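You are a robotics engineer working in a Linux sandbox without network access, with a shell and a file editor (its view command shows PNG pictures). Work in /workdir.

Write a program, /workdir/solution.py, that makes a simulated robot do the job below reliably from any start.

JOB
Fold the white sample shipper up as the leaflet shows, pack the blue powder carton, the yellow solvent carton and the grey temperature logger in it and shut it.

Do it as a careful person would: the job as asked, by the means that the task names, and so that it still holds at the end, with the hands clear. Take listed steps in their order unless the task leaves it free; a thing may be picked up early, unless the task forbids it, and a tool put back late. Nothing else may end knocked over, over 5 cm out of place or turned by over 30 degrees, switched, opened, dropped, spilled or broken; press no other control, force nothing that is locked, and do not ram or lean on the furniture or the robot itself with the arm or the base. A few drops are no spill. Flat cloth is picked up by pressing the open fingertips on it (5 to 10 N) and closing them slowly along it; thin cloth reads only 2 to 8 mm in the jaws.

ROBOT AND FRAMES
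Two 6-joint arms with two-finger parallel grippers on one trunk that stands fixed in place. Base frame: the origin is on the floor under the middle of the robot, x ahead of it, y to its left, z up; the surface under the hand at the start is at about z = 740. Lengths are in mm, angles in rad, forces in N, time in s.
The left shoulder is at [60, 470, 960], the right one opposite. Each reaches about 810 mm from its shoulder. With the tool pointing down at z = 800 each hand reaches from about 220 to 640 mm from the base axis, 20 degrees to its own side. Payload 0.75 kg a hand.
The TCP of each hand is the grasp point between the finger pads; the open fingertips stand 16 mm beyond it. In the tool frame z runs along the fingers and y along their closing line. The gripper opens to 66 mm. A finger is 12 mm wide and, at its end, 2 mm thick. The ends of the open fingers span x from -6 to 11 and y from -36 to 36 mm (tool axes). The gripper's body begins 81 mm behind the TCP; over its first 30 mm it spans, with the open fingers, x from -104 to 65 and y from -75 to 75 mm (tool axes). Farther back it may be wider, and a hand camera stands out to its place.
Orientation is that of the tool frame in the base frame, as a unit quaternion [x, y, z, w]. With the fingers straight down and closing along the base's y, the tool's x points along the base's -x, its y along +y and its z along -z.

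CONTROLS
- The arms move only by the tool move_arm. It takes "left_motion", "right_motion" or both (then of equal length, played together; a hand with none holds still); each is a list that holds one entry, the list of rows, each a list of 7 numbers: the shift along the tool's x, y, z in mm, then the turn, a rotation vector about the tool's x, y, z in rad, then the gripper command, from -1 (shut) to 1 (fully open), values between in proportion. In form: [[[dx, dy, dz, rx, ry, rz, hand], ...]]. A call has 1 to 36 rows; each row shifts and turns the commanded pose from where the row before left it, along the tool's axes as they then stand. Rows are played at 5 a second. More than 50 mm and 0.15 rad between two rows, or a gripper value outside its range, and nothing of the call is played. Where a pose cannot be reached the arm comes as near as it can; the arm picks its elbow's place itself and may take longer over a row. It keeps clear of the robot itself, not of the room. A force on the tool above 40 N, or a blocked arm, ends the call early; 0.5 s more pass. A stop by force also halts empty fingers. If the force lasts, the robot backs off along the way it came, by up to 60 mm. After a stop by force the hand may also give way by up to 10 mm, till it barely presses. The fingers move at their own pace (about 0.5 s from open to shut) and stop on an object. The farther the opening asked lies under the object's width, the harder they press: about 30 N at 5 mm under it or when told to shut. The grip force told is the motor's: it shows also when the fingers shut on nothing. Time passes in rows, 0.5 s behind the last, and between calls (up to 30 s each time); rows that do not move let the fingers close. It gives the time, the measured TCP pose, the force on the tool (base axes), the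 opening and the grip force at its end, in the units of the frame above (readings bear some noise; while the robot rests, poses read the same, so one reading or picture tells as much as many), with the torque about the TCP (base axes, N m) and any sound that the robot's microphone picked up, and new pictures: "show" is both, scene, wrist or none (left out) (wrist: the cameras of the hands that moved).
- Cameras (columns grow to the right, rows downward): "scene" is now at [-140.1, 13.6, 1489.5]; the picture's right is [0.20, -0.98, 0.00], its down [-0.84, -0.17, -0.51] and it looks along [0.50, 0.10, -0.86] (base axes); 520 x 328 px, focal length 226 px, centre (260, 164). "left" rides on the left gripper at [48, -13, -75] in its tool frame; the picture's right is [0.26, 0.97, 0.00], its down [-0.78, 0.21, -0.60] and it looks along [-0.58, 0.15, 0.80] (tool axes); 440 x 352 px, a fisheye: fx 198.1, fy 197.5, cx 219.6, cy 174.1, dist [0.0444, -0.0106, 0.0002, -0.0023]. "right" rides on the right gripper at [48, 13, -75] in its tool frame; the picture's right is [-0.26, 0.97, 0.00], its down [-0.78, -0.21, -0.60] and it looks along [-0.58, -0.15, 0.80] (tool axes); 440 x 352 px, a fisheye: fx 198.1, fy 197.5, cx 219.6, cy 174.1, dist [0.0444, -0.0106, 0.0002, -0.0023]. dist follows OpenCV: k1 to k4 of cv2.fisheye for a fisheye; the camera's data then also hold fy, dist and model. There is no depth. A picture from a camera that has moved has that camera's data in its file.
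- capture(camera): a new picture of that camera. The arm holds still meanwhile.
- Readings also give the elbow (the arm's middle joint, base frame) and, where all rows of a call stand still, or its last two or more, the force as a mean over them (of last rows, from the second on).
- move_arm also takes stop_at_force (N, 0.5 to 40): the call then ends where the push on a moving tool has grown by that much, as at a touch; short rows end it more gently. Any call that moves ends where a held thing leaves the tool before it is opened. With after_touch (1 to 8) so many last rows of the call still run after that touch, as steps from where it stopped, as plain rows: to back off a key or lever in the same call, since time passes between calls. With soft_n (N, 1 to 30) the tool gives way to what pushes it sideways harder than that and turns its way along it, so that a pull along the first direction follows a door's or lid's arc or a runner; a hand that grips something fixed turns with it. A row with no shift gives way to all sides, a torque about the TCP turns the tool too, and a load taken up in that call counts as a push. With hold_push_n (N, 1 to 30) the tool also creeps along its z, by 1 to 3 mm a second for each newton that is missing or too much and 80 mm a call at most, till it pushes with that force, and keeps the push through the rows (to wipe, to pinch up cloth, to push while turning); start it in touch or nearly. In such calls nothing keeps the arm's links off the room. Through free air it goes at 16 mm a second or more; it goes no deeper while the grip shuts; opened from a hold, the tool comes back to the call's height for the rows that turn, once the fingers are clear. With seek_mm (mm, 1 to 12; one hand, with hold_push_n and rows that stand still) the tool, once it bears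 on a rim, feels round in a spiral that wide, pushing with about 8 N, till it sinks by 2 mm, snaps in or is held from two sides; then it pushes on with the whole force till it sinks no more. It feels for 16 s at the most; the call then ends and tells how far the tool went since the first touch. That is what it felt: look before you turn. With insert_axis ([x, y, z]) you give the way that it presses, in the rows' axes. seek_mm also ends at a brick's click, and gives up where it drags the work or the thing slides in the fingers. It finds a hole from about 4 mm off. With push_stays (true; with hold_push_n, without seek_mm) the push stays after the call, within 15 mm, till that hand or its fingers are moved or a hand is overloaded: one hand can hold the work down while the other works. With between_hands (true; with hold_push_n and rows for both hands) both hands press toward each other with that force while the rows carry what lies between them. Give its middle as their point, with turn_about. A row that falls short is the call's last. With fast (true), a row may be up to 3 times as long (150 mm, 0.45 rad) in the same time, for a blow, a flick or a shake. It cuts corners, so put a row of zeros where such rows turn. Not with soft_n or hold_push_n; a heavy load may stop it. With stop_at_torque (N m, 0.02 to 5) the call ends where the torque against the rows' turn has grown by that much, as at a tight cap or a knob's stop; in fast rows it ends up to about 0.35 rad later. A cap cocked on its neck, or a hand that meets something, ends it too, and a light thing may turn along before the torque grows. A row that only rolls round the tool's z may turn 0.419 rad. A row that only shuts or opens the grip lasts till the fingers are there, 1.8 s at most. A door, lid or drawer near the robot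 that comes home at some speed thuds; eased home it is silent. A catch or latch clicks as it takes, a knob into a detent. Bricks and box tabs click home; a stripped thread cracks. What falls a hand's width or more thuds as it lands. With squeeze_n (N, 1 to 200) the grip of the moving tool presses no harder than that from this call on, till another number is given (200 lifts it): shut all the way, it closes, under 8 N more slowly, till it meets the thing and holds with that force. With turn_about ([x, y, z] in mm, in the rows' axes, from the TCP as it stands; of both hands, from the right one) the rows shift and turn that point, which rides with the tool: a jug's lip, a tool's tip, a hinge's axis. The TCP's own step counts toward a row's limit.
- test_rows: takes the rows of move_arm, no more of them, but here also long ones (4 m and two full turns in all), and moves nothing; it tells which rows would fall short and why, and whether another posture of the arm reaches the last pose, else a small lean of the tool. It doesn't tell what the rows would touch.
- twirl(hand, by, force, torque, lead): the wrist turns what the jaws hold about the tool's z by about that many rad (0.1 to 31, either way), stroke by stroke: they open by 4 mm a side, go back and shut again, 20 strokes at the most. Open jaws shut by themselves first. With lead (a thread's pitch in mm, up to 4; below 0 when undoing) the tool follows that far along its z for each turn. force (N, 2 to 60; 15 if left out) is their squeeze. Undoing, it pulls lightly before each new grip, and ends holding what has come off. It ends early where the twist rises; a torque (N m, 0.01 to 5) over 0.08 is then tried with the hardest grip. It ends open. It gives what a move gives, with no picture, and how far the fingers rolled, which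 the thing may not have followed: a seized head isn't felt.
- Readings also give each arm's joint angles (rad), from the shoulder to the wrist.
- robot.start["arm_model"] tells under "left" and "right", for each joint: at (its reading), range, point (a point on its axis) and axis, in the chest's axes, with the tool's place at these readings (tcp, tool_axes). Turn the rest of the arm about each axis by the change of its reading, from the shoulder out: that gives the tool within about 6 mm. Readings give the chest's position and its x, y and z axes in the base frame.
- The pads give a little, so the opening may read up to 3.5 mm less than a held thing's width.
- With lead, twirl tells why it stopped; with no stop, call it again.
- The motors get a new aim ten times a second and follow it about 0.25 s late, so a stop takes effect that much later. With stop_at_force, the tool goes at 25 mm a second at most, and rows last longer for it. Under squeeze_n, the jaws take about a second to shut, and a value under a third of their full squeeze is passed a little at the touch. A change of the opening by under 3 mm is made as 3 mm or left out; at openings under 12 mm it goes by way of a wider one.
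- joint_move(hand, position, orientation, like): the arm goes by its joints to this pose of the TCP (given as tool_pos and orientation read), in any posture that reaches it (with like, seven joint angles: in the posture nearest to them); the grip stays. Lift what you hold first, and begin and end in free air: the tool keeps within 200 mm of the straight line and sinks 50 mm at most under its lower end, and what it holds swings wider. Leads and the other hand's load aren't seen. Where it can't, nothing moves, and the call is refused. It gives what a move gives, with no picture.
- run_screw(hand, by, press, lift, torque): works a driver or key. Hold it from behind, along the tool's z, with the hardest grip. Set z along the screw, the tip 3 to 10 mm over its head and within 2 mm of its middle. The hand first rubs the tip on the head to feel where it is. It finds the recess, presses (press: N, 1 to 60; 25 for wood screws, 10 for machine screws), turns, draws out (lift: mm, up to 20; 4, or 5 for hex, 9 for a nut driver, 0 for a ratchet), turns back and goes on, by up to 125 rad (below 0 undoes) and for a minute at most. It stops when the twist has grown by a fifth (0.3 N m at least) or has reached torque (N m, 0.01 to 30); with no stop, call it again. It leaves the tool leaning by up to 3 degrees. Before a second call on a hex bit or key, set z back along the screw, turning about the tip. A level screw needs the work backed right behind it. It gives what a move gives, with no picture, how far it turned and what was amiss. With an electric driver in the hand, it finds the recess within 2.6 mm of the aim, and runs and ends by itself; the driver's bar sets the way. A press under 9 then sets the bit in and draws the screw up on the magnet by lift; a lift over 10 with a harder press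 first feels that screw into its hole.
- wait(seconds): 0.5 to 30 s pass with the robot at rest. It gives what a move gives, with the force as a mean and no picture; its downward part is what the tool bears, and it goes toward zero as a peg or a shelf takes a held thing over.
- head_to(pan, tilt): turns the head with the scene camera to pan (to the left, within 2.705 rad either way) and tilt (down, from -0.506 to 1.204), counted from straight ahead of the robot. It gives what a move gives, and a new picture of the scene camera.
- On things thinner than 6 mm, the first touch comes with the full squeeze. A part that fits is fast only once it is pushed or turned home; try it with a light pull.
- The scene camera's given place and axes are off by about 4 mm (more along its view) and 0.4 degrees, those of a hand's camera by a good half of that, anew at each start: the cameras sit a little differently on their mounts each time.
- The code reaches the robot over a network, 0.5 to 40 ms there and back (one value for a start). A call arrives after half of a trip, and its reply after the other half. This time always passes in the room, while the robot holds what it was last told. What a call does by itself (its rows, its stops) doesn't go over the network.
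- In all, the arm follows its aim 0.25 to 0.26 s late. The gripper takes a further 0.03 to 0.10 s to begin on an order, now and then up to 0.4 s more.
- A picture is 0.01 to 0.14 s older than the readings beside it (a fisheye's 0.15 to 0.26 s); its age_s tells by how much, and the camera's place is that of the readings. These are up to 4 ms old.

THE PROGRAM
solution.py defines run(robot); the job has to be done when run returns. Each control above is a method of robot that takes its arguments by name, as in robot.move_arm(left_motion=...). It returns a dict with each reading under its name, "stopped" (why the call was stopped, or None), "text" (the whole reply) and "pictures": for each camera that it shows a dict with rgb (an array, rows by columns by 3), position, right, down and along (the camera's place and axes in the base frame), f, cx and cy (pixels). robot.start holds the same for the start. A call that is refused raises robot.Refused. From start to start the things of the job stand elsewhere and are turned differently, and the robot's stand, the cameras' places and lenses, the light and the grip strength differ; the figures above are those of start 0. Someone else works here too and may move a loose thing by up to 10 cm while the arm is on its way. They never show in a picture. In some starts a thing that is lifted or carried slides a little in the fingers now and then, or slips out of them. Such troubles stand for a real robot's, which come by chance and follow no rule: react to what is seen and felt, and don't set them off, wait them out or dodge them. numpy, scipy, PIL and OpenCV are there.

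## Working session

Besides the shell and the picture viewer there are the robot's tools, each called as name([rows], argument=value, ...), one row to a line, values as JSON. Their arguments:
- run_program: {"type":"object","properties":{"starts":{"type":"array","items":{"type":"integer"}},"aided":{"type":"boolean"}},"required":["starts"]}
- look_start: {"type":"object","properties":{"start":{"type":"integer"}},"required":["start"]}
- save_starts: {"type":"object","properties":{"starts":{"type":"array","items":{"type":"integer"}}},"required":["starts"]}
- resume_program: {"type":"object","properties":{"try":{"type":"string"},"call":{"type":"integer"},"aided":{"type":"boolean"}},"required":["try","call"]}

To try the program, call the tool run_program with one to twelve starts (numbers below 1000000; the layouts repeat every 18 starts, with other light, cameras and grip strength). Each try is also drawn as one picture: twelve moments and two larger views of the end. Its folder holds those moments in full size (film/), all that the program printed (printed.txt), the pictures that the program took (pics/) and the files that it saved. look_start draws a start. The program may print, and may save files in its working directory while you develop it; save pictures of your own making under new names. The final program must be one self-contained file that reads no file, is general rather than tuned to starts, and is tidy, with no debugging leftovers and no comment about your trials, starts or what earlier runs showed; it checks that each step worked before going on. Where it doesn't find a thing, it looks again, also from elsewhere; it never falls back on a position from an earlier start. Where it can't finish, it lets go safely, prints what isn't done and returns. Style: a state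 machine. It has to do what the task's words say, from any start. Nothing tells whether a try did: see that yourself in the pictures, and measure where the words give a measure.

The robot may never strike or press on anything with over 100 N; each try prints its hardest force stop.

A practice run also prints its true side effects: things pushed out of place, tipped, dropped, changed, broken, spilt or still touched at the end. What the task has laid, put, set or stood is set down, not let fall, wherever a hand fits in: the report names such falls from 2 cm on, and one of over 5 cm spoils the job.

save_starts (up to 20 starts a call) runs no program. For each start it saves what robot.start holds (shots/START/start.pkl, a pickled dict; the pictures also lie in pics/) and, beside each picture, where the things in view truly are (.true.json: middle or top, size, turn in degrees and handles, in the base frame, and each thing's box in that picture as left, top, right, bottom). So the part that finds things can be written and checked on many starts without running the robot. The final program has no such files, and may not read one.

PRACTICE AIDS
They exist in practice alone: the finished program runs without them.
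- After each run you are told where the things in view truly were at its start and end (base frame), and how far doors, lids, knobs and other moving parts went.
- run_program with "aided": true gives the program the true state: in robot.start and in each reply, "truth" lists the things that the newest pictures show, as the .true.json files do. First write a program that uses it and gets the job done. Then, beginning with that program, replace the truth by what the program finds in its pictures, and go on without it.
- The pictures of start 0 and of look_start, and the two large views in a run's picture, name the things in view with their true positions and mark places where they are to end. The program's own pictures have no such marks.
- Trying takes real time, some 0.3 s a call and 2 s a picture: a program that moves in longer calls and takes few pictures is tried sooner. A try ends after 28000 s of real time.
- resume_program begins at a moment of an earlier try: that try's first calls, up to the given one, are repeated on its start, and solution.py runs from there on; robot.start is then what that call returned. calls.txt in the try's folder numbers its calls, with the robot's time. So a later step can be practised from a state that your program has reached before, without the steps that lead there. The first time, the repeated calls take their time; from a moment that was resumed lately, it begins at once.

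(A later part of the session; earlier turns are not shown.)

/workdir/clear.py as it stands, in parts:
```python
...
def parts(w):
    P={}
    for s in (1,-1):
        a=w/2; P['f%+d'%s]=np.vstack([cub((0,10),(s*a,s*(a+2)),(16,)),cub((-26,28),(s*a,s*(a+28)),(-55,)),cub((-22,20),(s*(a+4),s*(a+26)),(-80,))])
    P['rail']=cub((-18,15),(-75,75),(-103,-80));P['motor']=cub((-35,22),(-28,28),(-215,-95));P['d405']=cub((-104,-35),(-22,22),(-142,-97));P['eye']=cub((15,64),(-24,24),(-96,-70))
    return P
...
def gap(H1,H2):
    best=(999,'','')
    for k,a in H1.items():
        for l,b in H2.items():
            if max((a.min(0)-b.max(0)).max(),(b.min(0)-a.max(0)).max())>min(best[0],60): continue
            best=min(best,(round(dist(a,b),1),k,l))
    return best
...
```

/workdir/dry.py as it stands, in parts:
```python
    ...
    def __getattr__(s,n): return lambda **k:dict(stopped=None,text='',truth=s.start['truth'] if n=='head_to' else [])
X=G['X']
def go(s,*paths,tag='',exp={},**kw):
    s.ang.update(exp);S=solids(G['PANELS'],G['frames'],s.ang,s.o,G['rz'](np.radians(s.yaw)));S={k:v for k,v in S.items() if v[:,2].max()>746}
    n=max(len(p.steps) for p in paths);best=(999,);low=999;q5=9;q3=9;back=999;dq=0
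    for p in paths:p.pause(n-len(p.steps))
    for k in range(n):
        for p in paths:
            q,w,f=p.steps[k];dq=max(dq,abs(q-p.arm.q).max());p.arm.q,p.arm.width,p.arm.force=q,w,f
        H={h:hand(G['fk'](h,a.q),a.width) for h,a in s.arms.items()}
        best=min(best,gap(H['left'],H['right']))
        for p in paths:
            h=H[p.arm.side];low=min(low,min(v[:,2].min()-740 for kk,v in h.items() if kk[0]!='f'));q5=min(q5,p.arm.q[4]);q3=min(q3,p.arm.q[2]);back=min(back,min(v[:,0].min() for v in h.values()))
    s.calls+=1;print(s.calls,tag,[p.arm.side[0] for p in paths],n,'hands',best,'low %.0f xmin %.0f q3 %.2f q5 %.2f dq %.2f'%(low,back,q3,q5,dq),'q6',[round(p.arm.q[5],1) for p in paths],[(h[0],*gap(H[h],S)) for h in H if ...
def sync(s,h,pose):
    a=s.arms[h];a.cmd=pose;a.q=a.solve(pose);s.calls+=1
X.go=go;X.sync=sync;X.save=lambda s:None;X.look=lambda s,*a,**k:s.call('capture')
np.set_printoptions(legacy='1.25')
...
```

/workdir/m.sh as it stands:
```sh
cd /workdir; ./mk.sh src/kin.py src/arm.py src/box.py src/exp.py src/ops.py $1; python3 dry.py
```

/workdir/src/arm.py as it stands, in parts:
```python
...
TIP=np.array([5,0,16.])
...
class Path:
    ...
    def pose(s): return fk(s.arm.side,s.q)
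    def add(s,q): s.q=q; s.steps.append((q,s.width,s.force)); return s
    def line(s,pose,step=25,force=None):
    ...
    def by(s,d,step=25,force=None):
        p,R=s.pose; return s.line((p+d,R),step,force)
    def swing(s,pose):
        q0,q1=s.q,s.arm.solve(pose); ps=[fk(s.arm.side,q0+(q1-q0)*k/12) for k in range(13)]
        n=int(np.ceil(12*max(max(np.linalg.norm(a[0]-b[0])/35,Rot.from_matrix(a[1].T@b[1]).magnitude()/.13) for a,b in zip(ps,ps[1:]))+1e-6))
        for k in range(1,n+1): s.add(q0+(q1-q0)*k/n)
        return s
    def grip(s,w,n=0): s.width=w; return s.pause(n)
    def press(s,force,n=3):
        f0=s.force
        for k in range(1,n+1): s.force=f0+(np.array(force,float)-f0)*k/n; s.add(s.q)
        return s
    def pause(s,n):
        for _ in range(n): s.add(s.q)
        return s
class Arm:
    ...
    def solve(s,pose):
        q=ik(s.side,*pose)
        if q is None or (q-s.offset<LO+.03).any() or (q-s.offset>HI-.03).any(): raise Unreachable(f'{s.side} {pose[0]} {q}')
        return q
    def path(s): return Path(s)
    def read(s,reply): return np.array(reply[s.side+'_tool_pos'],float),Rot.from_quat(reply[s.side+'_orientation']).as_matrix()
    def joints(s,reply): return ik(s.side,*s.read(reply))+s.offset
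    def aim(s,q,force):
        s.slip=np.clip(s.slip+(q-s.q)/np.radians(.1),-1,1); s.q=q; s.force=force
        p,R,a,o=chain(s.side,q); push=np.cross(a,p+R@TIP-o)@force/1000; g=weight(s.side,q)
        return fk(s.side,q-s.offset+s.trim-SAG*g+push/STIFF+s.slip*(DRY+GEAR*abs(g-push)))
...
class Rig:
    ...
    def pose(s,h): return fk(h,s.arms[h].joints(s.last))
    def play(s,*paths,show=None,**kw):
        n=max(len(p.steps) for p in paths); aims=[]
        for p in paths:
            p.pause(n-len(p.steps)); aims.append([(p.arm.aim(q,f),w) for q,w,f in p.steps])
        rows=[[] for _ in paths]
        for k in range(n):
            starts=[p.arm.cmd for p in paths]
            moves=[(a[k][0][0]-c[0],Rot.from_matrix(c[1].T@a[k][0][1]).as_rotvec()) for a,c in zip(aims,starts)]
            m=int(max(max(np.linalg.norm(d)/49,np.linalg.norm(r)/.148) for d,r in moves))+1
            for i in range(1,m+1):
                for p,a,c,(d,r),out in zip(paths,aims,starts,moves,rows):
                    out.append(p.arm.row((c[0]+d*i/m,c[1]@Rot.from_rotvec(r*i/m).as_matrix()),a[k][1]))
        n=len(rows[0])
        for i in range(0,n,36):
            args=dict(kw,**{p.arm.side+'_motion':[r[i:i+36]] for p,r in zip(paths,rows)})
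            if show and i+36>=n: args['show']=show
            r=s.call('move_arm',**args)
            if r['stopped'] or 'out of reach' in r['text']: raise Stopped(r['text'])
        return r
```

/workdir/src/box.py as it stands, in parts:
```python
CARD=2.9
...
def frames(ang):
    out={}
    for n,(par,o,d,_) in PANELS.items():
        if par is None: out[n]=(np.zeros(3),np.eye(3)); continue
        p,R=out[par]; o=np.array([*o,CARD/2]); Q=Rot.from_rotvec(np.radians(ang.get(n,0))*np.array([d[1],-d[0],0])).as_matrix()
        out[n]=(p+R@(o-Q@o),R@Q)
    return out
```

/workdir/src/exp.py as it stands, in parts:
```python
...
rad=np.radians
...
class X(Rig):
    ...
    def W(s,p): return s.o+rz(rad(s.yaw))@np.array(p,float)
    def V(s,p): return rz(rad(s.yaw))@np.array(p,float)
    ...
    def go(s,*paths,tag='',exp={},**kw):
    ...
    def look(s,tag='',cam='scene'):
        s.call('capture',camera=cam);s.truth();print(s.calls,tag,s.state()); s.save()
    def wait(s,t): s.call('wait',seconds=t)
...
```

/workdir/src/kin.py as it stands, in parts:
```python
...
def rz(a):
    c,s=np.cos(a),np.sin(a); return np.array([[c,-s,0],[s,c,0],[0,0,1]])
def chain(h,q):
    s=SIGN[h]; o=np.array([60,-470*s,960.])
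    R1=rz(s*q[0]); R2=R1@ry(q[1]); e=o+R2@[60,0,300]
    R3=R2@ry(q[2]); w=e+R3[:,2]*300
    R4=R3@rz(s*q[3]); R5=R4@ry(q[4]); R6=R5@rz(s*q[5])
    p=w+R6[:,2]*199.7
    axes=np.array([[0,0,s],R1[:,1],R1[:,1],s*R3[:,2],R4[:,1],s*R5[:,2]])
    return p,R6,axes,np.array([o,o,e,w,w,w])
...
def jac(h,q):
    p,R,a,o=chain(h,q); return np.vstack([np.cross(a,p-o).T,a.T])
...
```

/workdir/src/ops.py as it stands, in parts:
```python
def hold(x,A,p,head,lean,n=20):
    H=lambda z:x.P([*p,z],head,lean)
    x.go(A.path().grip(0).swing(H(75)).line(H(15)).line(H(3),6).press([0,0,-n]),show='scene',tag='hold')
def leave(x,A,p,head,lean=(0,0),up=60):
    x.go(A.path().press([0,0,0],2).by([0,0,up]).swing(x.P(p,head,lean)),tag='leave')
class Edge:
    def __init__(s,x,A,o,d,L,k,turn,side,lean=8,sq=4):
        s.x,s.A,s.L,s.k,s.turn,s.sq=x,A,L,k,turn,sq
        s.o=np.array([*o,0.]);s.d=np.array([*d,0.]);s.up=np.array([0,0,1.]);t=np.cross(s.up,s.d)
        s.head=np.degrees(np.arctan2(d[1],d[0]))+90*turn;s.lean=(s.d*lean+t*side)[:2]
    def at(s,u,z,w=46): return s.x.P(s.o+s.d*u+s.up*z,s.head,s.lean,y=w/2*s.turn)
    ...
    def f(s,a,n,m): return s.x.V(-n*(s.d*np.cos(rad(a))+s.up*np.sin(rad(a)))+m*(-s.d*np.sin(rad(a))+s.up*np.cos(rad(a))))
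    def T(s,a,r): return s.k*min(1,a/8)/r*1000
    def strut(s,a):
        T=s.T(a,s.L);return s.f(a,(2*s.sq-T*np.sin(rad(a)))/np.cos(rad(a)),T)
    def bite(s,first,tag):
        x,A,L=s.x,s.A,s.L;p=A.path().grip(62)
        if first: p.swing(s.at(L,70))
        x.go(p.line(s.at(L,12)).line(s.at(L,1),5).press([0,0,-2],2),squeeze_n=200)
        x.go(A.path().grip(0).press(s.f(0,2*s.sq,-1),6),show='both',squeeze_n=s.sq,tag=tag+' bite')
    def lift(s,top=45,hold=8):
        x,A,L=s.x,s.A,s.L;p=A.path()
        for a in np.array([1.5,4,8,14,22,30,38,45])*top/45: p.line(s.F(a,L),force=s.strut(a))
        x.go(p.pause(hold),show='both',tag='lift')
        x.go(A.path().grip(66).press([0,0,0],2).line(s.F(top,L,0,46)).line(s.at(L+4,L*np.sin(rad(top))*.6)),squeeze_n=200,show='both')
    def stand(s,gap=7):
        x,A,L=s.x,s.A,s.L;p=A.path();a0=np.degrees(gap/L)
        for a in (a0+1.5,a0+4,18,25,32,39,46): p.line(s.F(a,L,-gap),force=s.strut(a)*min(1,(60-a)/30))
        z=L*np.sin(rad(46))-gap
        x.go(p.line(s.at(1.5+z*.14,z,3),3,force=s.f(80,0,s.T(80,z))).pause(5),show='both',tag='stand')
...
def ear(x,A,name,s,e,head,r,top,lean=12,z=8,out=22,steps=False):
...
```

resume_program(try="025_start2", call=35, aided=true)

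```text
start 2: the program ran to its end; ended at 124 s after 8 calls; force stops 0; side effects: shipper is still touched; picture: runs/026_start2/film.png
truly, at the start (base frame, mm): white sample shipper middle [431.0, 125.0, 741.0], turned -23.0 degrees; blue powder carton middle [351.0, -355.0, 755.0], turned -36.0 degrees; white sample shipper inside top [432.0, 127.0, 743.0], turned -23.0 degrees; yellow solvent carton middle [403.0, -133.0, 755.0], turned 165.0 degrees; grey temperature logger middle [309.0, -78.0, 749.0], turned -129.0 degrees; white sample shipper left front ear middle [300.0, 91.0, 741.0], turned to -0.0 degrees (shut 90.0, open 0.0); white sample shipper left side middle [332.0, 167.0, 741.0], turned to 0.0 degrees (shut 90.0, open 0.0); white sample shipper front wall middle [400.0, 51.0, 741.0], turned to -0.0 degrees (shut 90.0, open 0.0); white sample shipper wall top middle [390.0, 28.0, 741.0], turned to -0.0 degrees (shut 90.0, open 0.0); white sample shipper inner wall middle [381.0, 5.0, 741.0], turned to 0.0 degrees (shut 90.0, open 0.0); white sample shipper left back ear middle [363.0, 241.0, 741.0], turned to 0.0 degrees (shut 90.0, open 0.0); white sample shipper back wall middle [463.0, 200.0, 741.0], turned to -0.0 degrees (shut 90.0, open 0.0); white sample shipper right front ear middle [499.0, 7.0, 741.0], turned to -0.0 degrees (shut 90.0, open 0.0); white sample shipper right side middle [531.0, 83.0, 741.0], turned to 0.0 degrees (shut 90.0, open 0.0); white sample shipper left lid wing middle [403.0, 310.0, 741.0], turned to 0.0 degrees (shut 90.0, open 0.0); white sample shipper lid middle [492.0, 269.0, 741.0], turned to -0.0 degrees (shut 90.0, open 0.0)
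truly, at the end (base frame, mm): white sample shipper middle [404.0, -15.0, 741.0], turned -28.0 degrees; blue powder carton middle [351.0, -355.0, 755.0], turned -36.0 degrees; white sample shipper inside top [404.0, -13.0, 743.0], turned -28.0 degrees; yellow solvent carton middle [453.0, -346.0, 755.0], turned -180.0 degrees; grey temperature logger middle [450.0, -278.0, 749.0], turned -180.0 degrees; white sample shipper back wall middle [441.0, 57.0, 742.0], turned to 0.3 degrees (shut 90.0, open 0.0); white sample shipper right front ear middle [444.0, -130.0, 763.0], turned to -0.3 degrees (shut 90.0, open 0.0); white sample shipper left back ear middle [361.0, 98.0, 762.0], turned to -0.9 degrees (shut 90.0, open 0.0); white sample shipper left side middle [324.0, 27.0, 763.0], turned to 80.2 degrees (shut 90.0, open 0.0); white sample shipper right side middle [483.0, -57.0, 763.0], turned to 81.5 degrees (shut 90.0, open 0.0); white sample shipper front wall middle [366.0, -86.0, 742.0], turned to 0.7 degrees (shut 90.0, open 0.0); white sample shipper lid middle [477.0, 123.0, 742.0], turned to -0.3 degrees (shut 90.0, open 0.0); white sample shipper wall top middle [354.0, -108.0, 742.0], turned to 0.5 degrees (shut 90.0, open 0.0); white sample shipper right back ear middle [521.0, 14.0, 762.0], turned to -1.1 degrees (shut 90.0, open 0.0); white sample shipper inner wall middle [343.0, -130.0, 743.0], turned to 0.8 degrees (shut 90.0, open 0.0); white sample shipper left lid wing middle [392.0, 171.0, 742.0], turned to 0.0 degrees (shut 90.0, open 0.0)
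truly, parts that move: white sample shipper left front ear turns from 90 (shut) to 0 (open) degrees: -0 at the start, -4.3 to -0 on the way, -0.9 at the end; white sample shipper left side turns from 90 (shut) to 0 (open) degrees: 0 at the start, 0 to 136.5 on the way, 80.2 at the end; white sample shipper front wall turns from 90 (shut) to 0 (open) degrees: -0 at the start, -7.1 to 0.7 on the way, 0.7 at the end; white sample shipper wall top turns from 90 (shut) to 0 (open) degrees: -0 at the start, -0 to 2.1 on the way, 0.5 at the end; white sample shipper inner wall turns from 90 (shut) to 0 (open) degrees: 0 at the start, 0 to 3.2 on the way, 0.8 at the end; white sample shipper left back ear turns from 90 (shut) to 0 (open) degrees: 0 at the start, -4.3 to 0.1 on the way, -0.9 at the end; white sample shipper back wall turns from 90 (shut) to 0 (open) degrees: -0 at the start, -0 to 2.2 on the way, 0.3 at the end; white sample shipper right front ear turns from 90 (shut) to 0 (open) degrees: -0 at the start, -3.4 to 19 on the way, -0.3 at the end
36 ('RFE', 29)  r err[ 8.5 -2.4  1.5] F[13.  9. -1.] w0.0 | [404. -18.] -27.0 (743.0, 1) LFE=-1 LS=80 FW=-4 WT=1 IW=2 LBE=-1 BW=2 RFE=14 RS=112 RBE=-1
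37 ('RFE', 58)  r err[25.1 -9.9  2.3] F[  8. -25.   9.] w0.0 | [404. -17.] -27.0 (743.0, 2) LFE=-1 LS=80 FW=-6 WT=2 IW=3 LBE=-1 BW=2 RFE=17 RS=113 RBE=-1
38 ('RFE', 87)  r err[ 39.5 -15.5   3.1] F[ 14. -28.  10.] w0.0 | [404. -16.] -27.0 (743.0, 2) LFE=-1 LS=80 FW=-7 WT=2 IW=3 LBE=-1 BW=2 RFE=19 RS=113 RBE=-2
39 ('RFE', 116)  r err[ 45.7 -19.2   3.7] F[ 11. -33.  11.] w0.0 | [407. -13.] -26.0 (743.0, 2) LFE=-1 LS=80 FW=-7 WT=2 IW=3 LBE=-1 BW=2 RFE=18 RS=114 RBE=-1
40 ('RFE', 145)  r err[ 36.1 -14.9   7.8] F[  5. -25.  10.] w0.0 | [414.  -8.] -21.0 (743.0, 2) LFE=-1 LS=80 FW=-5 WT=1 IW=2 LBE=-1 BW=2 RFE=12 RS=118 RBE=-1
42  | [413.  -8.] -21.0  LFE=-1 LS=80 FW=1 WT=1 IW=1 LBE=-1 BW=1 RFE=-2 RS=136 RBE=-3
43   r err[ 2.  -0.8  0.8] F[-1. -3. -7.] w0.0 | [404. -15.] -28.0  LFE=-1 LS=80 FW=1 IW=1 LBE=-1 RS=82 RBE=-1
```

```bash
cd /workdir
python3 - <<'E'
s=open('/workdir/src/ops.py').read()
j=s.index('def ear')
new='''def ear(x,A,name,s,e,flip,top,r=34,z=25,side=85):
    S=name[0]+'S'
    def G(b,a=side,up=0):
        o,Q=frames({S:a,name:b})[name];zt=np.array([-s,0,0.]);xt=np.array([0,e*flip,0.])
        R=rz(rad(x.yaw))@Q@np.array([xt,np.cross(zt,xt),zt]).T
        return x.W(o+Q@[s*(86.5+z+up),e*(55.7+r),CARD/2])-R@TIP,R
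    x.go(A.path().grip(30).swing(G(0,up=45)).line(G(0),12).grip(0,4),show='both',tag=name,squeeze_n=200)
    p=A.path()
    for b in np.linspace(0,top,20)[1:]: p.line(G(b))
    x.go(p,show='both',exp={name:top,S:side})
    x.wait(8);x.look()
    p=A.path()
    for b in np.linspace(top,.6*top-5,9): p.line(G(b))
    x.go(p.grip(20,3).line(G(b,up=45)),show='both',exp={name:.6*top})
'''
open('/workdir/src/ops.py','w').write(s[:j]+new)
E
cat > e10.py <<'E'
def run(robot):
    x=X(robot,'025_start2/s35.pkl');L,R=x.L,x.R
    leave(x,L,(0,130,80),90,(0,20))
    hold(x,L,(0,130),90,(0,20))
    ear(x,R,'RFE',1,-1,1,145)
    ear(x,R,'LFE',-1,-1,-1,145)
E
./m.sh e10.py
```

```text
36 leave ['l'] 18 hands (24.5, 'd405', 'd405') low 56 xmin 342 q3 1.15 q5 0.68 dq 0.13 q6 [-1.6] []
37 hold ['l'] 9 hands (66.2, 'd405', 'd405') low 64 xmin 401 q3 1.16 q5 1.03 dq 0.04 q6 [-1.6] []
38 RFE ['r'] 10 hands (61.2, 'd405', 'd405') low 110 xmin 379 q3 1.23 q5 1.10 dq 0.09 q6 [-0.5] [('r', -5.1, 'f-1', 'RFE')]
39  ['r'] 38 hands (43.9, 'd405', 'eye') low 110 xmin 369 q3 0.97 q5 1.09 dq 0.07 q6 [2.2] [('r', -1.5, 'f+1', 'RFE')]
42  ['r'] 22 hands (44.1, 'd405', 'rail') low 113 xmin 369 q3 0.97 q5 1.14 dq 0.07 q6 [1.0] []Traceback (most recent call last):
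  File "/workdir/dry.py", line 28, in <module>
    G['run'](Fake("X(robot,'" in src))
    ~~~~~~~~^^^^^^^^^^^^^^^^^^^^^^^^^^
  File "<string>", line 255, in run
  File "<string>", line 242, in ear
  File "<string>", line 58, in swing
  File "<string>", line 75, in solve
Unreachable: right [277.3 -59.7 827.1] [ 1.1  0.6  1.6 -0.1  1.  -3.1]
```

```bash
cd /workdir && sed -i "s/'LFE',-1,-1,-1/'LFE',-1,-1,1/" e10.py && sed -i 's/np.linspace(0,top,20)/np.linspace(0,top,25)/; s/np.linspace(top,.6\*top-5,9)/np.linspace(top,.6*top-5,12)/' src/ops.py && ./m.sh e10.py
```

```text
36 leave ['l'] 18 hands (24.5, 'd405', 'd405') low 56 xmin 342 q3 1.15 q5 0.68 dq 0.13 q6 [-1.6] []
37 hold ['l'] 9 hands (66.2, 'd405', 'd405') low 64 xmin 401 q3 1.16 q5 1.03 dq 0.04 q6 [-1.6] []
38 RFE ['r'] 10 hands (61.2, 'd405', 'd405') low 110 xmin 379 q3 1.23 q5 1.10 dq 0.09 q6 [-0.5] [('r', -5.1, 'f-1', 'RFE')]
39  ['r'] 24 hands (46.2, 'd405', 'eye') low 110 xmin 369 q3 0.97 q5 1.09 dq 0.11 q6 [2.2] [('r', -1.5, 'f+1', 'RFE')]
42  ['r'] 17 hands (44.3, 'd405', 'rail') low 113 xmin 369 q3 0.97 q5 1.14 dq 0.10 q6 [1.0] []
43 LFE ['r'] 20 hands (42.8, 'd405', 'd405') low 110 xmin 200 q3 1.19 q5 0.94 dq 0.08 q6 [0.1] [('r', -5.1, 'f+1', 'LFE')]
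44  ['r'] 24 hands (46.2, 'd405', 'eye') low 110 xmin 205 q3 1.22 q5 0.94 dq 0.11 q6 [-2.5] [('r', -1.5, 'f+1', 'LFE')]
47  ['r'] 17 hands (44.3, 'd405', 'rail') low 113 xmin 210 q3 1.22 q5 1.01 dq 0.10 q6 [-1.4] []
```

resume_program(try="025_start2", call=35, aided=true)

```text
start 2: the program ran to its end; ended at 157 s after 12 calls; force stops 0; side effects: shipper lid is still touched; picture: runs/027_start2/film.png
truly, at the start (base frame, mm): white sample shipper middle [431.0, 125.0, 741.0], turned -23.0 degrees; blue powder carton middle [351.0, -355.0, 755.0], turned -36.0 degrees; white sample shipper inside top [432.0, 127.0, 743.0], turned -23.0 degrees; yellow solvent carton middle [403.0, -133.0, 755.0], turned 165.0 degrees; grey temperature logger middle [309.0, -78.0, 749.0], turned -129.0 degrees; white sample shipper left front ear middle [300.0, 91.0, 741.0], turned to -0.0 degrees (shut 90.0, open 0.0); white sample shipper left side middle [332.0, 167.0, 741.0], turned to 0.0 degrees (shut 90.0, open 0.0); white sample shipper front wall middle [400.0, 51.0, 741.0], turned to -0.0 degrees (shut 90.0, open 0.0); white sample shipper wall top middle [390.0, 28.0, 741.0], turned to -0.0 degrees (shut 90.0, open 0.0); white sample shipper inner wall middle [381.0, 5.0, 741.0], turned to 0.0 degrees (shut 90.0, open 0.0); white sample shipper left back ear middle [363.0, 241.0, 741.0], turned to 0.0 degrees (shut 90.0, open 0.0); white sample shipper back wall middle [463.0, 200.0, 741.0], turned to -0.0 degrees (shut 90.0, open 0.0); white sample shipper right front ear middle [499.0, 7.0, 741.0], turned to -0.0 degrees (shut 90.0, open 0.0); white sample shipper right side middle [531.0, 83.0, 741.0], turned to 0.0 degrees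 (shut 90.0, open 0.0); white sample shipper left lid wing middle [403.0, 310.0, 741.0], turned to 0.0 degrees (shut 90.0, open 0.0); white sample shipper lid middle [492.0, 269.0, 741.0], turned to -0.0 degrees (shut 90.0, open 0.0)
truly, at the end (base frame, mm): white sample shipper middle [407.0, -17.0, 741.0], turned -26.0 degrees; blue powder carton middle [351.0, -355.0, 755.0], turned -36.0 degrees; white sample shipper inside top [407.0, -15.0, 743.0], turned -26.0 degrees; yellow solvent carton middle [453.0, -346.0, 755.0], turned -180.0 degrees; grey temperature logger middle [450.0, -278.0, 749.0], turned -180.0 degrees; white sample shipper lid middle [476.0, 123.0, 741.0], turned to 0.1 degrees (shut 90.0, open 0.0); white sample shipper back wall middle [443.0, 56.0, 741.0], turned to -0.1 degrees (shut 90.0, open 0.0); white sample shipper left front ear middle [324.0, -40.0, 767.0], turned to 86.2 degrees (shut 90.0, open 0.0); white sample shipper left side middle [326.0, 24.0, 763.0], turned to 80.7 degrees (shut 90.0, open 0.0); white sample shipper lid flap middle [508.0, 187.0, 741.0], turned to 0.0 degrees (shut 90.0, open 0.0); white sample shipper left lid wing middle [390.0, 169.0, 741.0], turned to 0.2 degrees (shut 90.0, open 0.0); white sample shipper right lid wing middle [565.0, 82.0, 742.0], turned to 0.2 degrees (shut 90.0, open 0.0); white sample shipper left back ear middle [361.0, 95.0, 763.0], turned to -0.9 degrees (shut 90.0, open 0.0); white sample shipper right back ear middle [523.0, 15.0, 763.0], turned to -1.1 degrees (shut 90.0, open 0.0); white sample shipper front wall middle [371.0, -89.0, 742.0], turned to 0.2 degrees (shut 90.0, open 0.0); white sample shipper wall top middle [360.0, -111.0, 742.0], turned to 0.0 degrees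 (shut 90.0, open 0.0)
truly, parts that move: white sample shipper left front ear turns from 90 (shut) to 0 (open) degrees: -0 at the start, -0.9 to 145.5 on the way, 86.2 at the end; white sample shipper left side turns from 90 (shut) to 0 (open) degrees: 0 at the start, 0 to 85.5 on the way, 80.7 at the end; white sample shipper front wall turns from 90 (shut) to 0 (open) degrees: -0 at the start, -0 to 0.2 on the way, 0.2 at the end; white sample shipper wall top turns from 90 (shut) to 0 (open) degrees: -0 at the start, -0 to -0 on the way, 0 at the end; white sample shipper inner wall turns from 90 (shut) to 0 (open) degrees: 0 at the start, 0 to 0 on the way, -0 at the end; white sample shipper left back ear turns from 90 (shut) to 0 (open) degrees: 0 at the start, -0.9 to 0 on the way, -0.9 at the end; white sample shipper back wall turns from 90 (shut) to 0 (open) degrees: -0 at the start, -0.3 to 0.5 on the way, -0.1 at the end; white sample shipper right front ear turns from 90 (shut) to 0 (open) degrees: -0 at the start, -1.1 to 146.2 on the way, 82.9 at the end
36 leave  l err[ 0.2  0.7 -0.9] F[-17.   2.   0.] w0.0 
37 hold  l err[-0.6  2.1 -0.8] F[ 3. -2. 21.] w0.0 | [405. -17.] -27.0  LFE=-1 LS=80 LBE=-1 RFE=-1 RS=80 RBE=-1
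38 RFE  r err[-0.3 -1.   1. ] F[ 0. -2.  5.] w1.9 | [405. -17.] -27.0  LFE=-1 LS=80 LBE=-1 RS=85 RBE=-1
39   r err[ 1.6 -2.6  1.1] F[ -8. -23.   6.] w1.9 | [406. -17.] -27.0 (742.0, 1) LFE=-1 LS=80 LBE=-1 RFE=146 RS=86 RBE=-1
41  | [406. -17.] -27.0 (742.0, 1) LFE=-1 LS=80 LBE=-1 RFE=146 RS=86 RBE=-1
42   r err[0.1 0.4 2.1] F[-2. -3. -6.] w20.0 | [406. -17.] -26.0  LFE=-1 LS=80 LBE=-1 RFE=83 RS=80 RBE=-1
43 LFE  r err[-0.5 -0.8 -0.1] F[-1.  4.  8.] w1.9 | [407. -17.] -26.0  LFE=1 LS=86 LBE=-1 RFE=83 RS=80 RBE=-1
44   r err[-0.4 -0.   0.8] F[ -1. -16.   1.] w1.9 | [407. -17.] -26.0  LFE=145 LS=85 LBE=-1 RFE=83 RS=80 LID=1 RBE=-1
46  | [407. -17.] -26.0  LFE=146 LS=85 LBE=-1 RFE=83 RS=80 RBE=-1
47   r err[-1.1  0.6  0.6] F[-0. -3. -6.] w20.0 | [407. -17.] -26.0  LFE=86 LS=81 LBE=-1 RFE=83 RS=80 RBE=-1
```

```bash
cd /workdir
cat > fast.py <<'E'
"""fast approximate clearances and a search for the holding hand's pose"""
import numpy as np,itertools
from scipy.spatial import ConvexHull
from clear import parts
def body(V,step=12):
    H=ConvexHull(V);E=np.unique(H.equations.round(4),axis=0);pts=[V]
    for i,j in itertools.combinations(range(len(V)),2):
        on=(abs(E[:,:3]@V[i]+E[:,3])<.05)&(abs(E[:,:3]@V[j]+E[:,3])<.05)
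        if on.sum()>=2:
            n=int(np.linalg.norm(V[i]-V[j])/step)+1;pts.append(V[i]+(V[j]-V[i])*np.arange(1,n)[:,None]/n)
    return E,np.vstack(pts)
_c={}
def handmodel(w):
    w=int(round(w/4)*4)
    if w not in _c:
        B=[body(v) for v in parts(w).values()];_c[w]=([b[0] for b in B],np.vstack([b[1] for b in B]))
    return _c[w]
def sd(planes,P): return min((P@E[:,:3].T+E[:,3]).max(1).min() for E in planes)
def cloud(poses): return np.vstack([handmodel(w)[1]@R.T+p for (p,R),w in poses])
def thin(P,g=4): return P[np.unique((P/g).round(),axis=0,return_index=True)[1]]
def search(score,lo,hi,n=1500,seed=0):
    rng=np.random.default_rng(seed);lo,hi=np.array(lo,float),np.array(hi,float)
    C=sorted(((score(v),tuple(v)) for v in lo+(hi-lo)*rng.random((n,len(lo)))),reverse=True)[:4];out=[]
    for s,v in C:
        v=np.array(v)
        for k in range(250):
            u=np.clip(v+(hi-lo)*rng.normal(size=len(lo))*.06*(1-k/270),lo,hi);t=score(u)
            if t>s:s,v=t,u
        out.append((round(s,1),v.round()))
    return sorted(out,key=lambda t:-t[0])
E
python3 - <<'E'
s=open('/workdir/dry.py').read()
s=s.replace("        best=min(best,gap(H['left'],H['right']))\n","        best=min(best,gap(H['left'],H['right']))\n        if SEG:\n            for p in paths:\n                if p.arm.side!=SEG[-1]['h'] and tag!='leave': SEG[-1]['poses'].append((G['fk'](p.arm.side,p.arm.q),p.arm.width));SEG[-1]['S']+=list(S.values()) if k==0 else []\n")
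s=s.replace("X=G['X']\n","X=G['X'];SEG=[];_hold=G['hold']\ndef hold(x,A,p,head,lean,n=20,area=None,**k):\n    _hold(x,A,p,head,lean,n,**k);SEG.append(dict(h=A.side,poses=[],S=[],area=area,o=x.o.copy(),yaw=x.yaw,x=x))\nG['hold']=hold\n")
s+='''
from fast import *
for g in SEG:
    if not g['area'] or not g['poses']: continue
    W=thin(cloud(g['poses']));Sx=thin(np.vstack([body(v,6)[1] for v in g['S']]));Sx=Sx[Sx[:,2]>747];x=g['x'];x.o,x.yaw=g['o'],g['yaw'];pl,pts=handmodel(0)
    def score(v,show=False):
        p,R=x.P([v[0],v[1],3],v[2],v[3:]);q=G['ik'](g['h'],p,R)
        if q is None: return -999
        w=p-R[:,2]*199.7-[60,-470*G['SIGN'][g['h']],960];Q=pts@R.T+p
        t=dict(hand=sd(pl,(W-p)@R),box=2*sd(pl,(Sx-p)@R) if len(Sx) else 99,reach=598-np.linalg.norm(w),q5=(q[4]-.1)*200,q6=(3.05-abs(q[5]))*150,low=sd(pl[2:],(np.array([[a,b,743] for a in np.arange(-150,151,20)+p[0] for b in np.arange(-150,151,20)+p[1]])-p)@R),plate=Q[:,0].min()-185)
        if show: print({k:round(u) for k,u in t.items()})
        return min(t.values())-.25*np.hypot(*v[3:])
    a=g['area'];res=search(score,[a[0],a[2],-180,-40,-40],[a[1],a[3],180,40,40],600)
    print('holder',g['h'],*res[:3]);score(res[0][1],True)
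'''
open('/workdir/dry.py','w').write(s)
s=open('/workdir/src/ops.py').read()
s=s.replace("def hold(x,A,p,head,lean,n=20):","def hold(x,A,p,head,lean,n=20,area=None):")
s+='''def roll(x,A,turn,px=10,steps=True):
    E=Edge(x,A,(px,-59),(0,-1),90.9,.12,turn,0,lean=8,sq=3)
    E.bite(True,'FW');E.lift(32,10)
    def G(y,z,w,lean=0): return x.P([px,y,z],E.head,(0,-lean),y=-(w/2)*turn)
    F=lambda a,r,lean,w=0:G(-59-r*np.cos(rad(a))-4,1+r*np.sin(rad(a)),w,lean)
    x.go(A.path().grip(0).line(G(-170,20,0,25)).line(G(-160,2,0,25),10).line(G(-146,2,0,25),5),show='both',tag='under')
    p=A.path()
    for a in (3,7,12,18,25,32,40,48,56,64,72,80,88):
        k=np.clip((a-40)/48,0,1);w=0 if a<60 else (a-50)*1.2
        p.grip(w).line(F(a,84-5*min(1,a/40),25*(1-k),w),force=E.f(a,1.5*(1-k),1.5))
        if steps and a in(25,56): x.go(p,show='both',tag=a,exp={'FW':a+5});p=A.path()
    x.go(p,show='both',tag='up',exp={'FW':90})
    p=A.path().grip(56)
    for a in (0,15,30,45,60,75,90):
        n=np.array([-np.cos(rad(a)),np.sin(rad(a))]);y,z=np.array([-58,44.4])+35*np.array([np.sin(rad(a)),np.cos(rad(a))])+1.5*n+[-2*(1-a/90),0]
        p.line(G(y,z,56),force=x.V([0,*(-3*n)]))
        if steps and a==45: x.go(p,show='both',tag=a,exp={'WT':a});p=A.path()
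    x.go(p,show='both',tag='over',exp={'WT':90})
    p=A.path()
    for a in (10,20,30,40,50,60):
        n=np.array([np.sin(rad(a)),np.cos(rad(a))]);y,z=np.array([-52,44.4])+30*np.array([np.cos(rad(a)),-np.sin(rad(a))])+1.5*n
        w=y-np.interp(a,[0,20,40],[-78,-72,-61.5]);p.grip(w).line(G(y,z,w),force=x.V([0,0,-3*n[1]]))
        if steps and a==30: x.go(p,show='both',tag=a,exp={'IW':a});p=A.path()
    x.go(p,show='both',tag='down',exp={'IW':60})
    x.go(A.path().grip(17).line(G(-43.5,15,17),force=[0,0,0]).grip(0).line(G(-50.7,14,9.7),2).pause(4),show='both',tag='click',exp={'IW':90})
    x.go(A.path().grip(30,3).by([0,0,60]),show='both')
'''
open('/workdir/src/ops.py','w').write(s)
E
cat > e11.py <<'E'
def run(robot):
    x=X(robot,'027_start2/s47.pkl');L,R=x.L,x.R
    x.go(R.path().swing(x.P((10,-170,80),0,(0,-8))))
    leave(x,L,(-30,60,80),90,(0,20))
    hold(x,L,(-40,42),90,(-10,30),area=(-65,65,0,50))
    roll(x,R,1)
E
./m.sh e11.py
```

```text
48  ['r'] 5 hands (77.2, 'd405', 'rail') low 162 xmin 221 q3 1.49 q5 0.74 dq 0.12 q6 [-1.9] []
49 leave ['l'] 8 hands (999,) low 64 xmin 344 q3 1.17 q5 1.03 dq 0.05 q6 [-1.4] []
50 hold ['l'] 11 hands (999,) low 43 xmin 319 q3 1.35 q5 0.63 dq 0.11 q6 [-1.9] []
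51  ['r'] 10 hands (999,) low 86 xmin 234 q3 1.79 q5 0.62 dq 0.09 q6 [-1.9] []
52 FW bite ['r'] 6 hands (999,) low 86 xmin 243 q3 1.81 q5 0.62 dq 0.00 q6 [-1.9] []
53 lift ['r'] 18 hands (999,) low 87 xmin 243 q3 1.74 q5 0.62 dq 0.03 q6 [-1.9] []
54  ['r'] 5 hands (999,) low 114 xmin 241 q3 1.74 q5 0.68 dq 0.04 q6 [-1.9] []
55 under ['r'] 9 hands (999,) low 57 xmin 205 q3 1.97 q5 0.17 dq 0.60 q6 [-2.8] []
56 25 ['r'] 5 hands (999,) low 61 xmin 216 q3 2.10 q5 0.19 dq 0.09 q6 [-2.4] [('r', -3.1, 'f-1', 'IW')]
57 56 ['r'] 4 hands (999,) low 99 xmin 223 q3 1.85 q5 0.29 dq 0.21 q6 [-2.0] [('r', 0.1, 'f-1', 'IW')]
58 up ['r'] 4 hands (32.0, 'd405', 'rail') low 148 xmin 247 q3 1.45 q5 0.71 dq 0.13 q6 [-1.8] [('r', -1.2, 'f-1', 'IW')]
59 45 ['r'] 4 hands (24.8, 'd405', 'f-1') low 156 xmin 269 q3 1.31 q5 1.09 dq 0.05 q6 [-1.8] [('r', -1.4, 'f-1', 'IW')]
60 over ['r'] 3 hands (25.1, 'd405', 'f-1') low 132 xmin 283 q3 1.25 q5 1.12 dq 0.03 q6 [-1.8] [('r', -0.0, 'f-1', 'IW')]
61 30 ['r'] 3 hands (23.3, 'd405', 'motor') low 117 xmin 287 q3 1.23 q5 1.10 dq 0.02 q6 [-1.8] [('r', 0.1, 'f-1', 'IW')]
62 down ['r'] 3 hands (22.0, 'd405', 'motor') low 105 xmin 287 q3 1.22 q5 1.07 dq 0.01 q6 [-1.8] [('r', 0.2, 'f-1', 'IW')]
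63 click ['r'] 7 hands (27.9, 'd405', 'rail') low 100 xmin 284 q3 1.27 q5 1.04 dq 0.02 q6 [-1.8] [('r', -4.9, 'f+1', 'FW')]
64  ['r'] 6 hands (25.0, 'd405', 'f-1') low 100 xmin 284 q3 1.26 q5 1.04 dq 0.05 q6 [-1.8] []
holder left (24.2, array([ -56.,   47., -114.,    7.,   29.])) (23.3, array([-34.,  50., -20.,   1.,  30.])) (21.4, array([-24.,  50., 155.,  -7.,  34.]))
{'hand': 32, 'box': 33, 'reach': 84, 'q5': 186, 'q6': 299, 'low': 34, 'plate': 163}
```

```bash
cd /workdir && sed -i 's/G(-170,20,0,25)).line(G(-160,2,0,25),10).line(G(-146,2,0,25),5)/G(-170,20,0,15)).line(G(-160,2,0,15),10).line(G(-148,2,0,15),5)/; s/,25\*(1-k),w)/,15*(1-k),w)/; s/F(a,84-5\*min(1,a\/40)/F(a,86-7*min(1,a\/40)/' src/ops.py && sed -i 's/hold(x,L,(-40,42),90,(-10,30),area=(-65,65,0,50))/hold(x,L,(-40,42),90,(-10,30))/' e11.py && ./m.sh e11.py | cut -c1-120 | sed -n 7,12p
```

```text
54  ['r'] 5 hands (999,) low 114 xmin 241 q3 1.74 q5 0.68 dq 0.04 q6 [-1.9] []
55 under ['r'] 8 hands (999,) low 75 xmin 216 q3 1.96 q5 0.36 dq 0.14 q6 [-2.1] []
56 25 ['r'] 5 hands (999,) low 79 xmin 226 q3 1.96 q5 0.40 dq 0.03 q6 [-2.0] [('r', -4.2, 'f-1', 'IW')]
57 56 ['r'] 4 hands (999,) low 117 xmin 233 q3 1.74 q5 0.53 dq 0.10 q6 [-1.9] [('r', -1.5, 'f-1', 'IW')]
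58 up ['r'] 4 hands (32.0, 'd405', 'rail') low 153 xmin 253 q3 1.45 q5 0.84 dq 0.09 q6 [-1.8] [('r', -1.2, 'f-1', 'IW')]
59 45 ['r'] 4 hands (24.8, 'd405', 'f-1') low 156 xmin 269 q3 1.31 q5 1.09 dq 0.05 q6 [-1.8] [('r', -1.4, 'f-1', 'IW')]
```

resume_program(try="027_start2", call=47, aided=true)

```text
start 2: the program ran to its end; ended at 188 s after 17 calls; force stops 0; side effects: shipper is still touched; picture: runs/028_start2/film.png
truly, at the start (base frame, mm): white sample shipper middle [431.0, 125.0, 741.0], turned -23.0 degrees; blue powder carton middle [351.0, -355.0, 755.0], turned -36.0 degrees; white sample shipper inside top [432.0, 127.0, 743.0], turned -23.0 degrees; yellow solvent carton middle [403.0, -133.0, 755.0], turned 165.0 degrees; grey temperature logger middle [309.0, -78.0, 749.0], turned -129.0 degrees; white sample shipper left front ear middle [300.0, 91.0, 741.0], turned to -0.0 degrees (shut 90.0, open 0.0); white sample shipper left side middle [332.0, 167.0, 741.0], turned to 0.0 degrees (shut 90.0, open 0.0); white sample shipper front wall middle [400.0, 51.0, 741.0], turned to -0.0 degrees (shut 90.0, open 0.0); white sample shipper wall top middle [390.0, 28.0, 741.0], turned to -0.0 degrees (shut 90.0, open 0.0); white sample shipper inner wall middle [381.0, 5.0, 741.0], turned to 0.0 degrees (shut 90.0, open 0.0); white sample shipper left back ear middle [363.0, 241.0, 741.0], turned to 0.0 degrees (shut 90.0, open 0.0); white sample shipper back wall middle [463.0, 200.0, 741.0], turned to -0.0 degrees (shut 90.0, open 0.0); white sample shipper right front ear middle [499.0, 7.0, 741.0], turned to -0.0 degrees (shut 90.0, open 0.0); white sample shipper right side middle [531.0, 83.0, 741.0],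 turned to 0.0 degrees (shut 90.0, open 0.0); white sample shipper left lid wing middle [403.0, 310.0, 741.0], turned to 0.0 degrees (shut 90.0, open 0.0); white sample shipper lid middle [492.0, 269.0, 741.0], turned to -0.0 degrees (shut 90.0, open 0.0)
truly, at the end (base frame, mm): white sample shipper middle [408.0, -16.0, 741.0], turned -25.0 degrees; blue powder carton middle [351.0, -355.0, 755.0], turned -36.0 degrees; white sample shipper inside top [409.0, -14.0, 743.0], turned -25.0 degrees; yellow solvent carton middle [453.0, -346.0, 755.0], turned -180.0 degrees; grey temperature logger middle [450.0, -278.0, 749.0], turned -180.0 degrees; white sample shipper back wall middle [443.0, 57.0, 741.0], turned to 0.3 degrees (shut 90.0, open 0.0); white sample shipper left back ear middle [361.0, 95.0, 762.0], turned to -0.8 degrees (shut 90.0, open 0.0); white sample shipper left side middle [327.0, 23.0, 763.0], turned to 80.6 degrees (shut 90.0, open 0.0); white sample shipper right front ear middle [441.0, -96.0, 767.0], turned to 82.9 degrees (shut 90.0, open 0.0); white sample shipper front wall middle [374.0, -89.0, 742.0], turned to 0.0 degrees (shut 90.0, open 0.0); white sample shipper left front ear middle [327.0, -41.0, 767.0], turned to 86.1 degrees (shut 90.0, open 0.0); white sample shipper wall top middle [363.0, -111.0, 742.0], turned to -0.2 degrees (shut 90.0, open 0.0); white sample shipper inner wall middle [353.0, -133.0, 742.0], turned to -0.0 degrees (shut 90.0, open 0.0); white sample shipper lid middle [475.0, 125.0, 742.0], turned to -0.0 degrees (shut 90.0, open 0.0); white sample shipper right side middle [490.0, -54.0, 763.0], turned to 80.4 degrees (shut 90.0, open 0.0); white sample shipper left lid wing middle [388.0, 170.0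, 742.0], turned to 0.2 degrees (shut 90.0, open 0.0)
truly, parts that move: white sample shipper left front ear turns from 90 (shut) to 0 (open) degrees: -0 at the start, -0.9 to 145.5 on the way, 86.1 at the end; white sample shipper left side turns from 90 (shut) to 0 (open) degrees: 0 at the start, 0 to 85.5 on the way, 80.6 at the end; white sample shipper front wall turns from 90 (shut) to 0 (open) degrees: -0 at the start, -0.1 to 0.2 on the way, 0 at the end; white sample shipper wall top turns from 90 (shut) to 0 (open) degrees: -0 at the start, -0.2 to -0 on the way, -0.2 at the end; white sample shipper inner wall turns from 90 (shut) to 0 (open) degrees: 0 at the start, 0 to 0 on the way, -0 at the end; white sample shipper left back ear turns from 90 (shut) to 0 (open) degrees: 0 at the start, -0.9 to 0 on the way, -0.8 at the end; white sample shipper back wall turns from 90 (shut) to 0 (open) degrees: -0 at the start, -0.3 to 0.5 on the way, 0.3 at the end; white sample shipper right front ear turns from 90 (shut) to 0 (open) degrees: -0 at the start, -1.1 to 146.2 on the way, 82.9 at the end
48   r err[-0.9  2.3  0.3] F[ 3. 10. -3.] w20.0 
49 leave  l err[ 1.3 -1.   1.8] F[17. -5. -2.] w0.0 
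50 hold  l err[1.  1.3 0.2] F[-3.  0. 20.] w0.0 | [406. -17.] -26.0  LFE=86 LS=81 LBE=-1 RFE=83 RS=80 RBE=-1
51   r err[-0.8 -0.6  0.9] F[ 1.  5. 15.] w62.2 
52 FW bite  r err[-0.9 -2.   0.7] F[-0. -7. 14.] w59.6 | [406. -17.] -26.0  LFE=86 LS=81 LBE=-1 RFE=83 RS=80 RBE=-1
53 lift  r err[-1.5  6.7  6.2] F[-2. -4. -6.] w0.0 | [406. -17.] -26.0  LFE=86 LS=81 LBE=-1 RFE=83 RS=80 RBE=-1
54   r err[1.4 1.7 4. ] F[ 3.  9. -2.] w65.9 | [406. -17.] -26.0  LFE=86 LS=81 LBE=-1 RFE=83 RS=80 RBE=-1
55 under  r err[-0.7 -4.2 -0.4] F[ -4. -13.   6.] w0.0 | [407. -17.] -26.0  LFE=86 LS=81 LBE=-1 RFE=83 RS=80 RBE=-1
56 25  r err[1.  2.7 4.1] F[-1. -3. -6.] w0.0 | [408. -16.] -25.0  LFE=86 LS=81 LBE=-1 RFE=83 RS=80 RBE=-1
57 56  r err[0.2 1.  1.3] F[ -4. -11.   1.] w0.0 | [408. -16.] -25.0  LFE=86 LS=81 LBE=-1 RFE=83 RS=80 RBE=-1
58 up  r err[0.7 0.8 0.3] F[ -4. -14.   0.] w45.5 | [408. -16.] -25.0  LFE=86 LS=81 LBE=-1 RFE=83 RS=80 RBE=-1
59 45  r err[-0.   0.2 -1.3] F[ -3. -15.  -0.] w55.5 | [408. -16.] -25.0  LFE=86 LS=81 LBE=-1 RFE=83 RS=80 RBE=-1
60 over  r err[-0.2 -2.4 -2.3] F[ -2. -13.   2.] w55.5 | [408. -16.] -25.0  LFE=86 LS=81 LBE=-1 RFE=83 RS=80 RBE=-1
61 30  r err[-0.1 -3.4 -2.3] F[ -3. -13.   3.] w41.8 | [408. -16.] -25.0  LFE=86 LS=81 LBE=-1 RFE=83 RS=80 RBE=-1
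62 down  r err[-0.5 -0.3  0.2] F[1. 8. 1.] w25.9 | [408. -16.] -25.0  LFE=86 LS=81 LBE=-1 RFE=83 RS=80 RBE=-1
63 click  r err[1.6 0.7 3.7] F[ 4. 15. -5.] w0.0 | [408. -16.] -25.0  LFE=86 LS=81 LBE=-1 RFE=83 RS=80 RBE=-1
64   r err[ 1.1 -0.1  1.8] F[-1. -3. -6.] w30.0 | [408. -16.] -25.0  LFE=86 LS=81 LBE=-1 RFE=83 RS=80 RBE=-1
```

```bash
cd /workdir && python3 - <<'E'
s=open('/workdir/src/arm.py').read()
s=s.replace("def add(s,q): s.q=q; s.steps.append((q,s.width,s.force)); return s","def add(s,q,lead=0): s.q=q; s.steps.append((q,s.width,s.force,lead)); return s")
s=s.replace("    def pause(s,n):\n","    def ease(s,way,n):\n        lead=np.sign(np.linalg.solve(jac(s.arm.side,s.q),[*way,0,0,0]).round(5))*2/n\n        for _ in range(n): s.add(s.q,lead)\n        return s\n    def pause(s,n):\n")
s=s.replace("def aim(s,q,force):\n        s.slip=np.clip(s.slip+(q","def aim(s,q,force,lead):\n        s.slip=np.clip(s.slip+lead+(q")
s=s.replace("[(p.arm.aim(q,f),w) for q,w,f in p.steps]","[(p.arm.aim(q,f,l),w) for q,w,f,l in p.steps]")
open('/workdir/src/arm.py','w').write(s)
s=open('/workdir/dry.py').read()
s=s.replace("q,w,f=p.steps[k]","q,w,f,_=p.steps[k]").replace("X.go=go;","X.pose=lambda s,h:G['fk'](h,s.arms[h].q);X.go=go;")
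open('/workdir/dry.py','w').write(s)
s=open('/workdir/src/ops.py').read()
i=s.index("    def strut");j=s.index("    def stand")
s=s[:i]+'''    def strut(s,a): return s.x.V(-2*s.sq*s.d+s.up*s.T(a,s.L)*max(0,1-a/40))
    def tip(s):
        p,R=s.x.pose(s.A.side);v=rz(rad(s.x.yaw)).T@(p+R@[5,s.turn*s.x.last[s.A.side+'_width']/2,16]-s.x.o)-s.o
        return np.array([v@s.d,v[2]])
    def bite(s,first,tag):
        x,A,L=s.x,s.A,s.L;p=A.path().grip(58)
        if first: p.swing(s.at(L,70))
        x.go(p.line(s.at(L,12)).line(s.at(L,0),4).press([0,0,-2],2),squeeze_n=200)
        s.o[2]+=s.tip()[1];print('table',s.o[2])
        p=A.path().grip(0).line(s.at(L,0)).ease([0,0,1],4).press(s.f(0,2*s.sq,-1),4)
        x.go(p,show='both',squeeze_n=s.sq,tag=tag+' bite');print('tip',s.tip())
    def lift(s,top=45,hold=8):
        x,A,L=s.x,s.A,s.L;p=A.path()
        for a in np.array([1.5,4,8,14,22,30,38,45])*top/45: p.line(s.F(a,L),force=s.strut(a))
        x.go(p.pause(hold),show='both',tag='lift');print('tip',s.tip(),np.hypot(*s.tip()))
        x.go(A.path().grip(66).press([0,0,0],2).line(s.F(top,L,0,46)).line(s.at(L+4,L*np.sin(rad(top))*.6)),squeeze_n=200,show='both')
'''+s[j:]
s=s.replace("lean=8,sq=3)","lean=8,sq=4)")
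open('/workdir/src/ops.py','w').write(s)
E
cat > e11.py <<'E'
def run(robot):
    x=X(robot,'028_start2/s50.pkl');L,R=x.L,x.R
    roll(x,R,1)
E
./m.sh e11.py | cut -c1-120 | head -8
```

```text
51  ['r'] 10 hands (999,) low 85 xmin 234 q3 1.79 q5 0.61 dq 0.09 q6 [-1.9] []
table -1.3847723545525241
52 FW bite ['r'] 9 hands (999,) low 84 xmin 242 q3 1.81 q5 0.61 dq 0.00 q6 [-1.9] []
tip [100.8  -1.4]
53 lift ['r'] 18 hands (999,) low 85 xmin 242 q3 1.74 q5 0.61 dq 0.03 q6 [-1.9] []
tip [86.9 46.8] 98.72951916018995
54  ['r'] 5 hands (999,) low 113 xmin 240 q3 1.74 q5 0.67 dq 0.04 q6 [-1.9] []
55 under ['r'] 8 hands (999,) low 75 xmin 215 q3 1.97 q5 0.36 dq 0.14 q6 [-2.1] []
```

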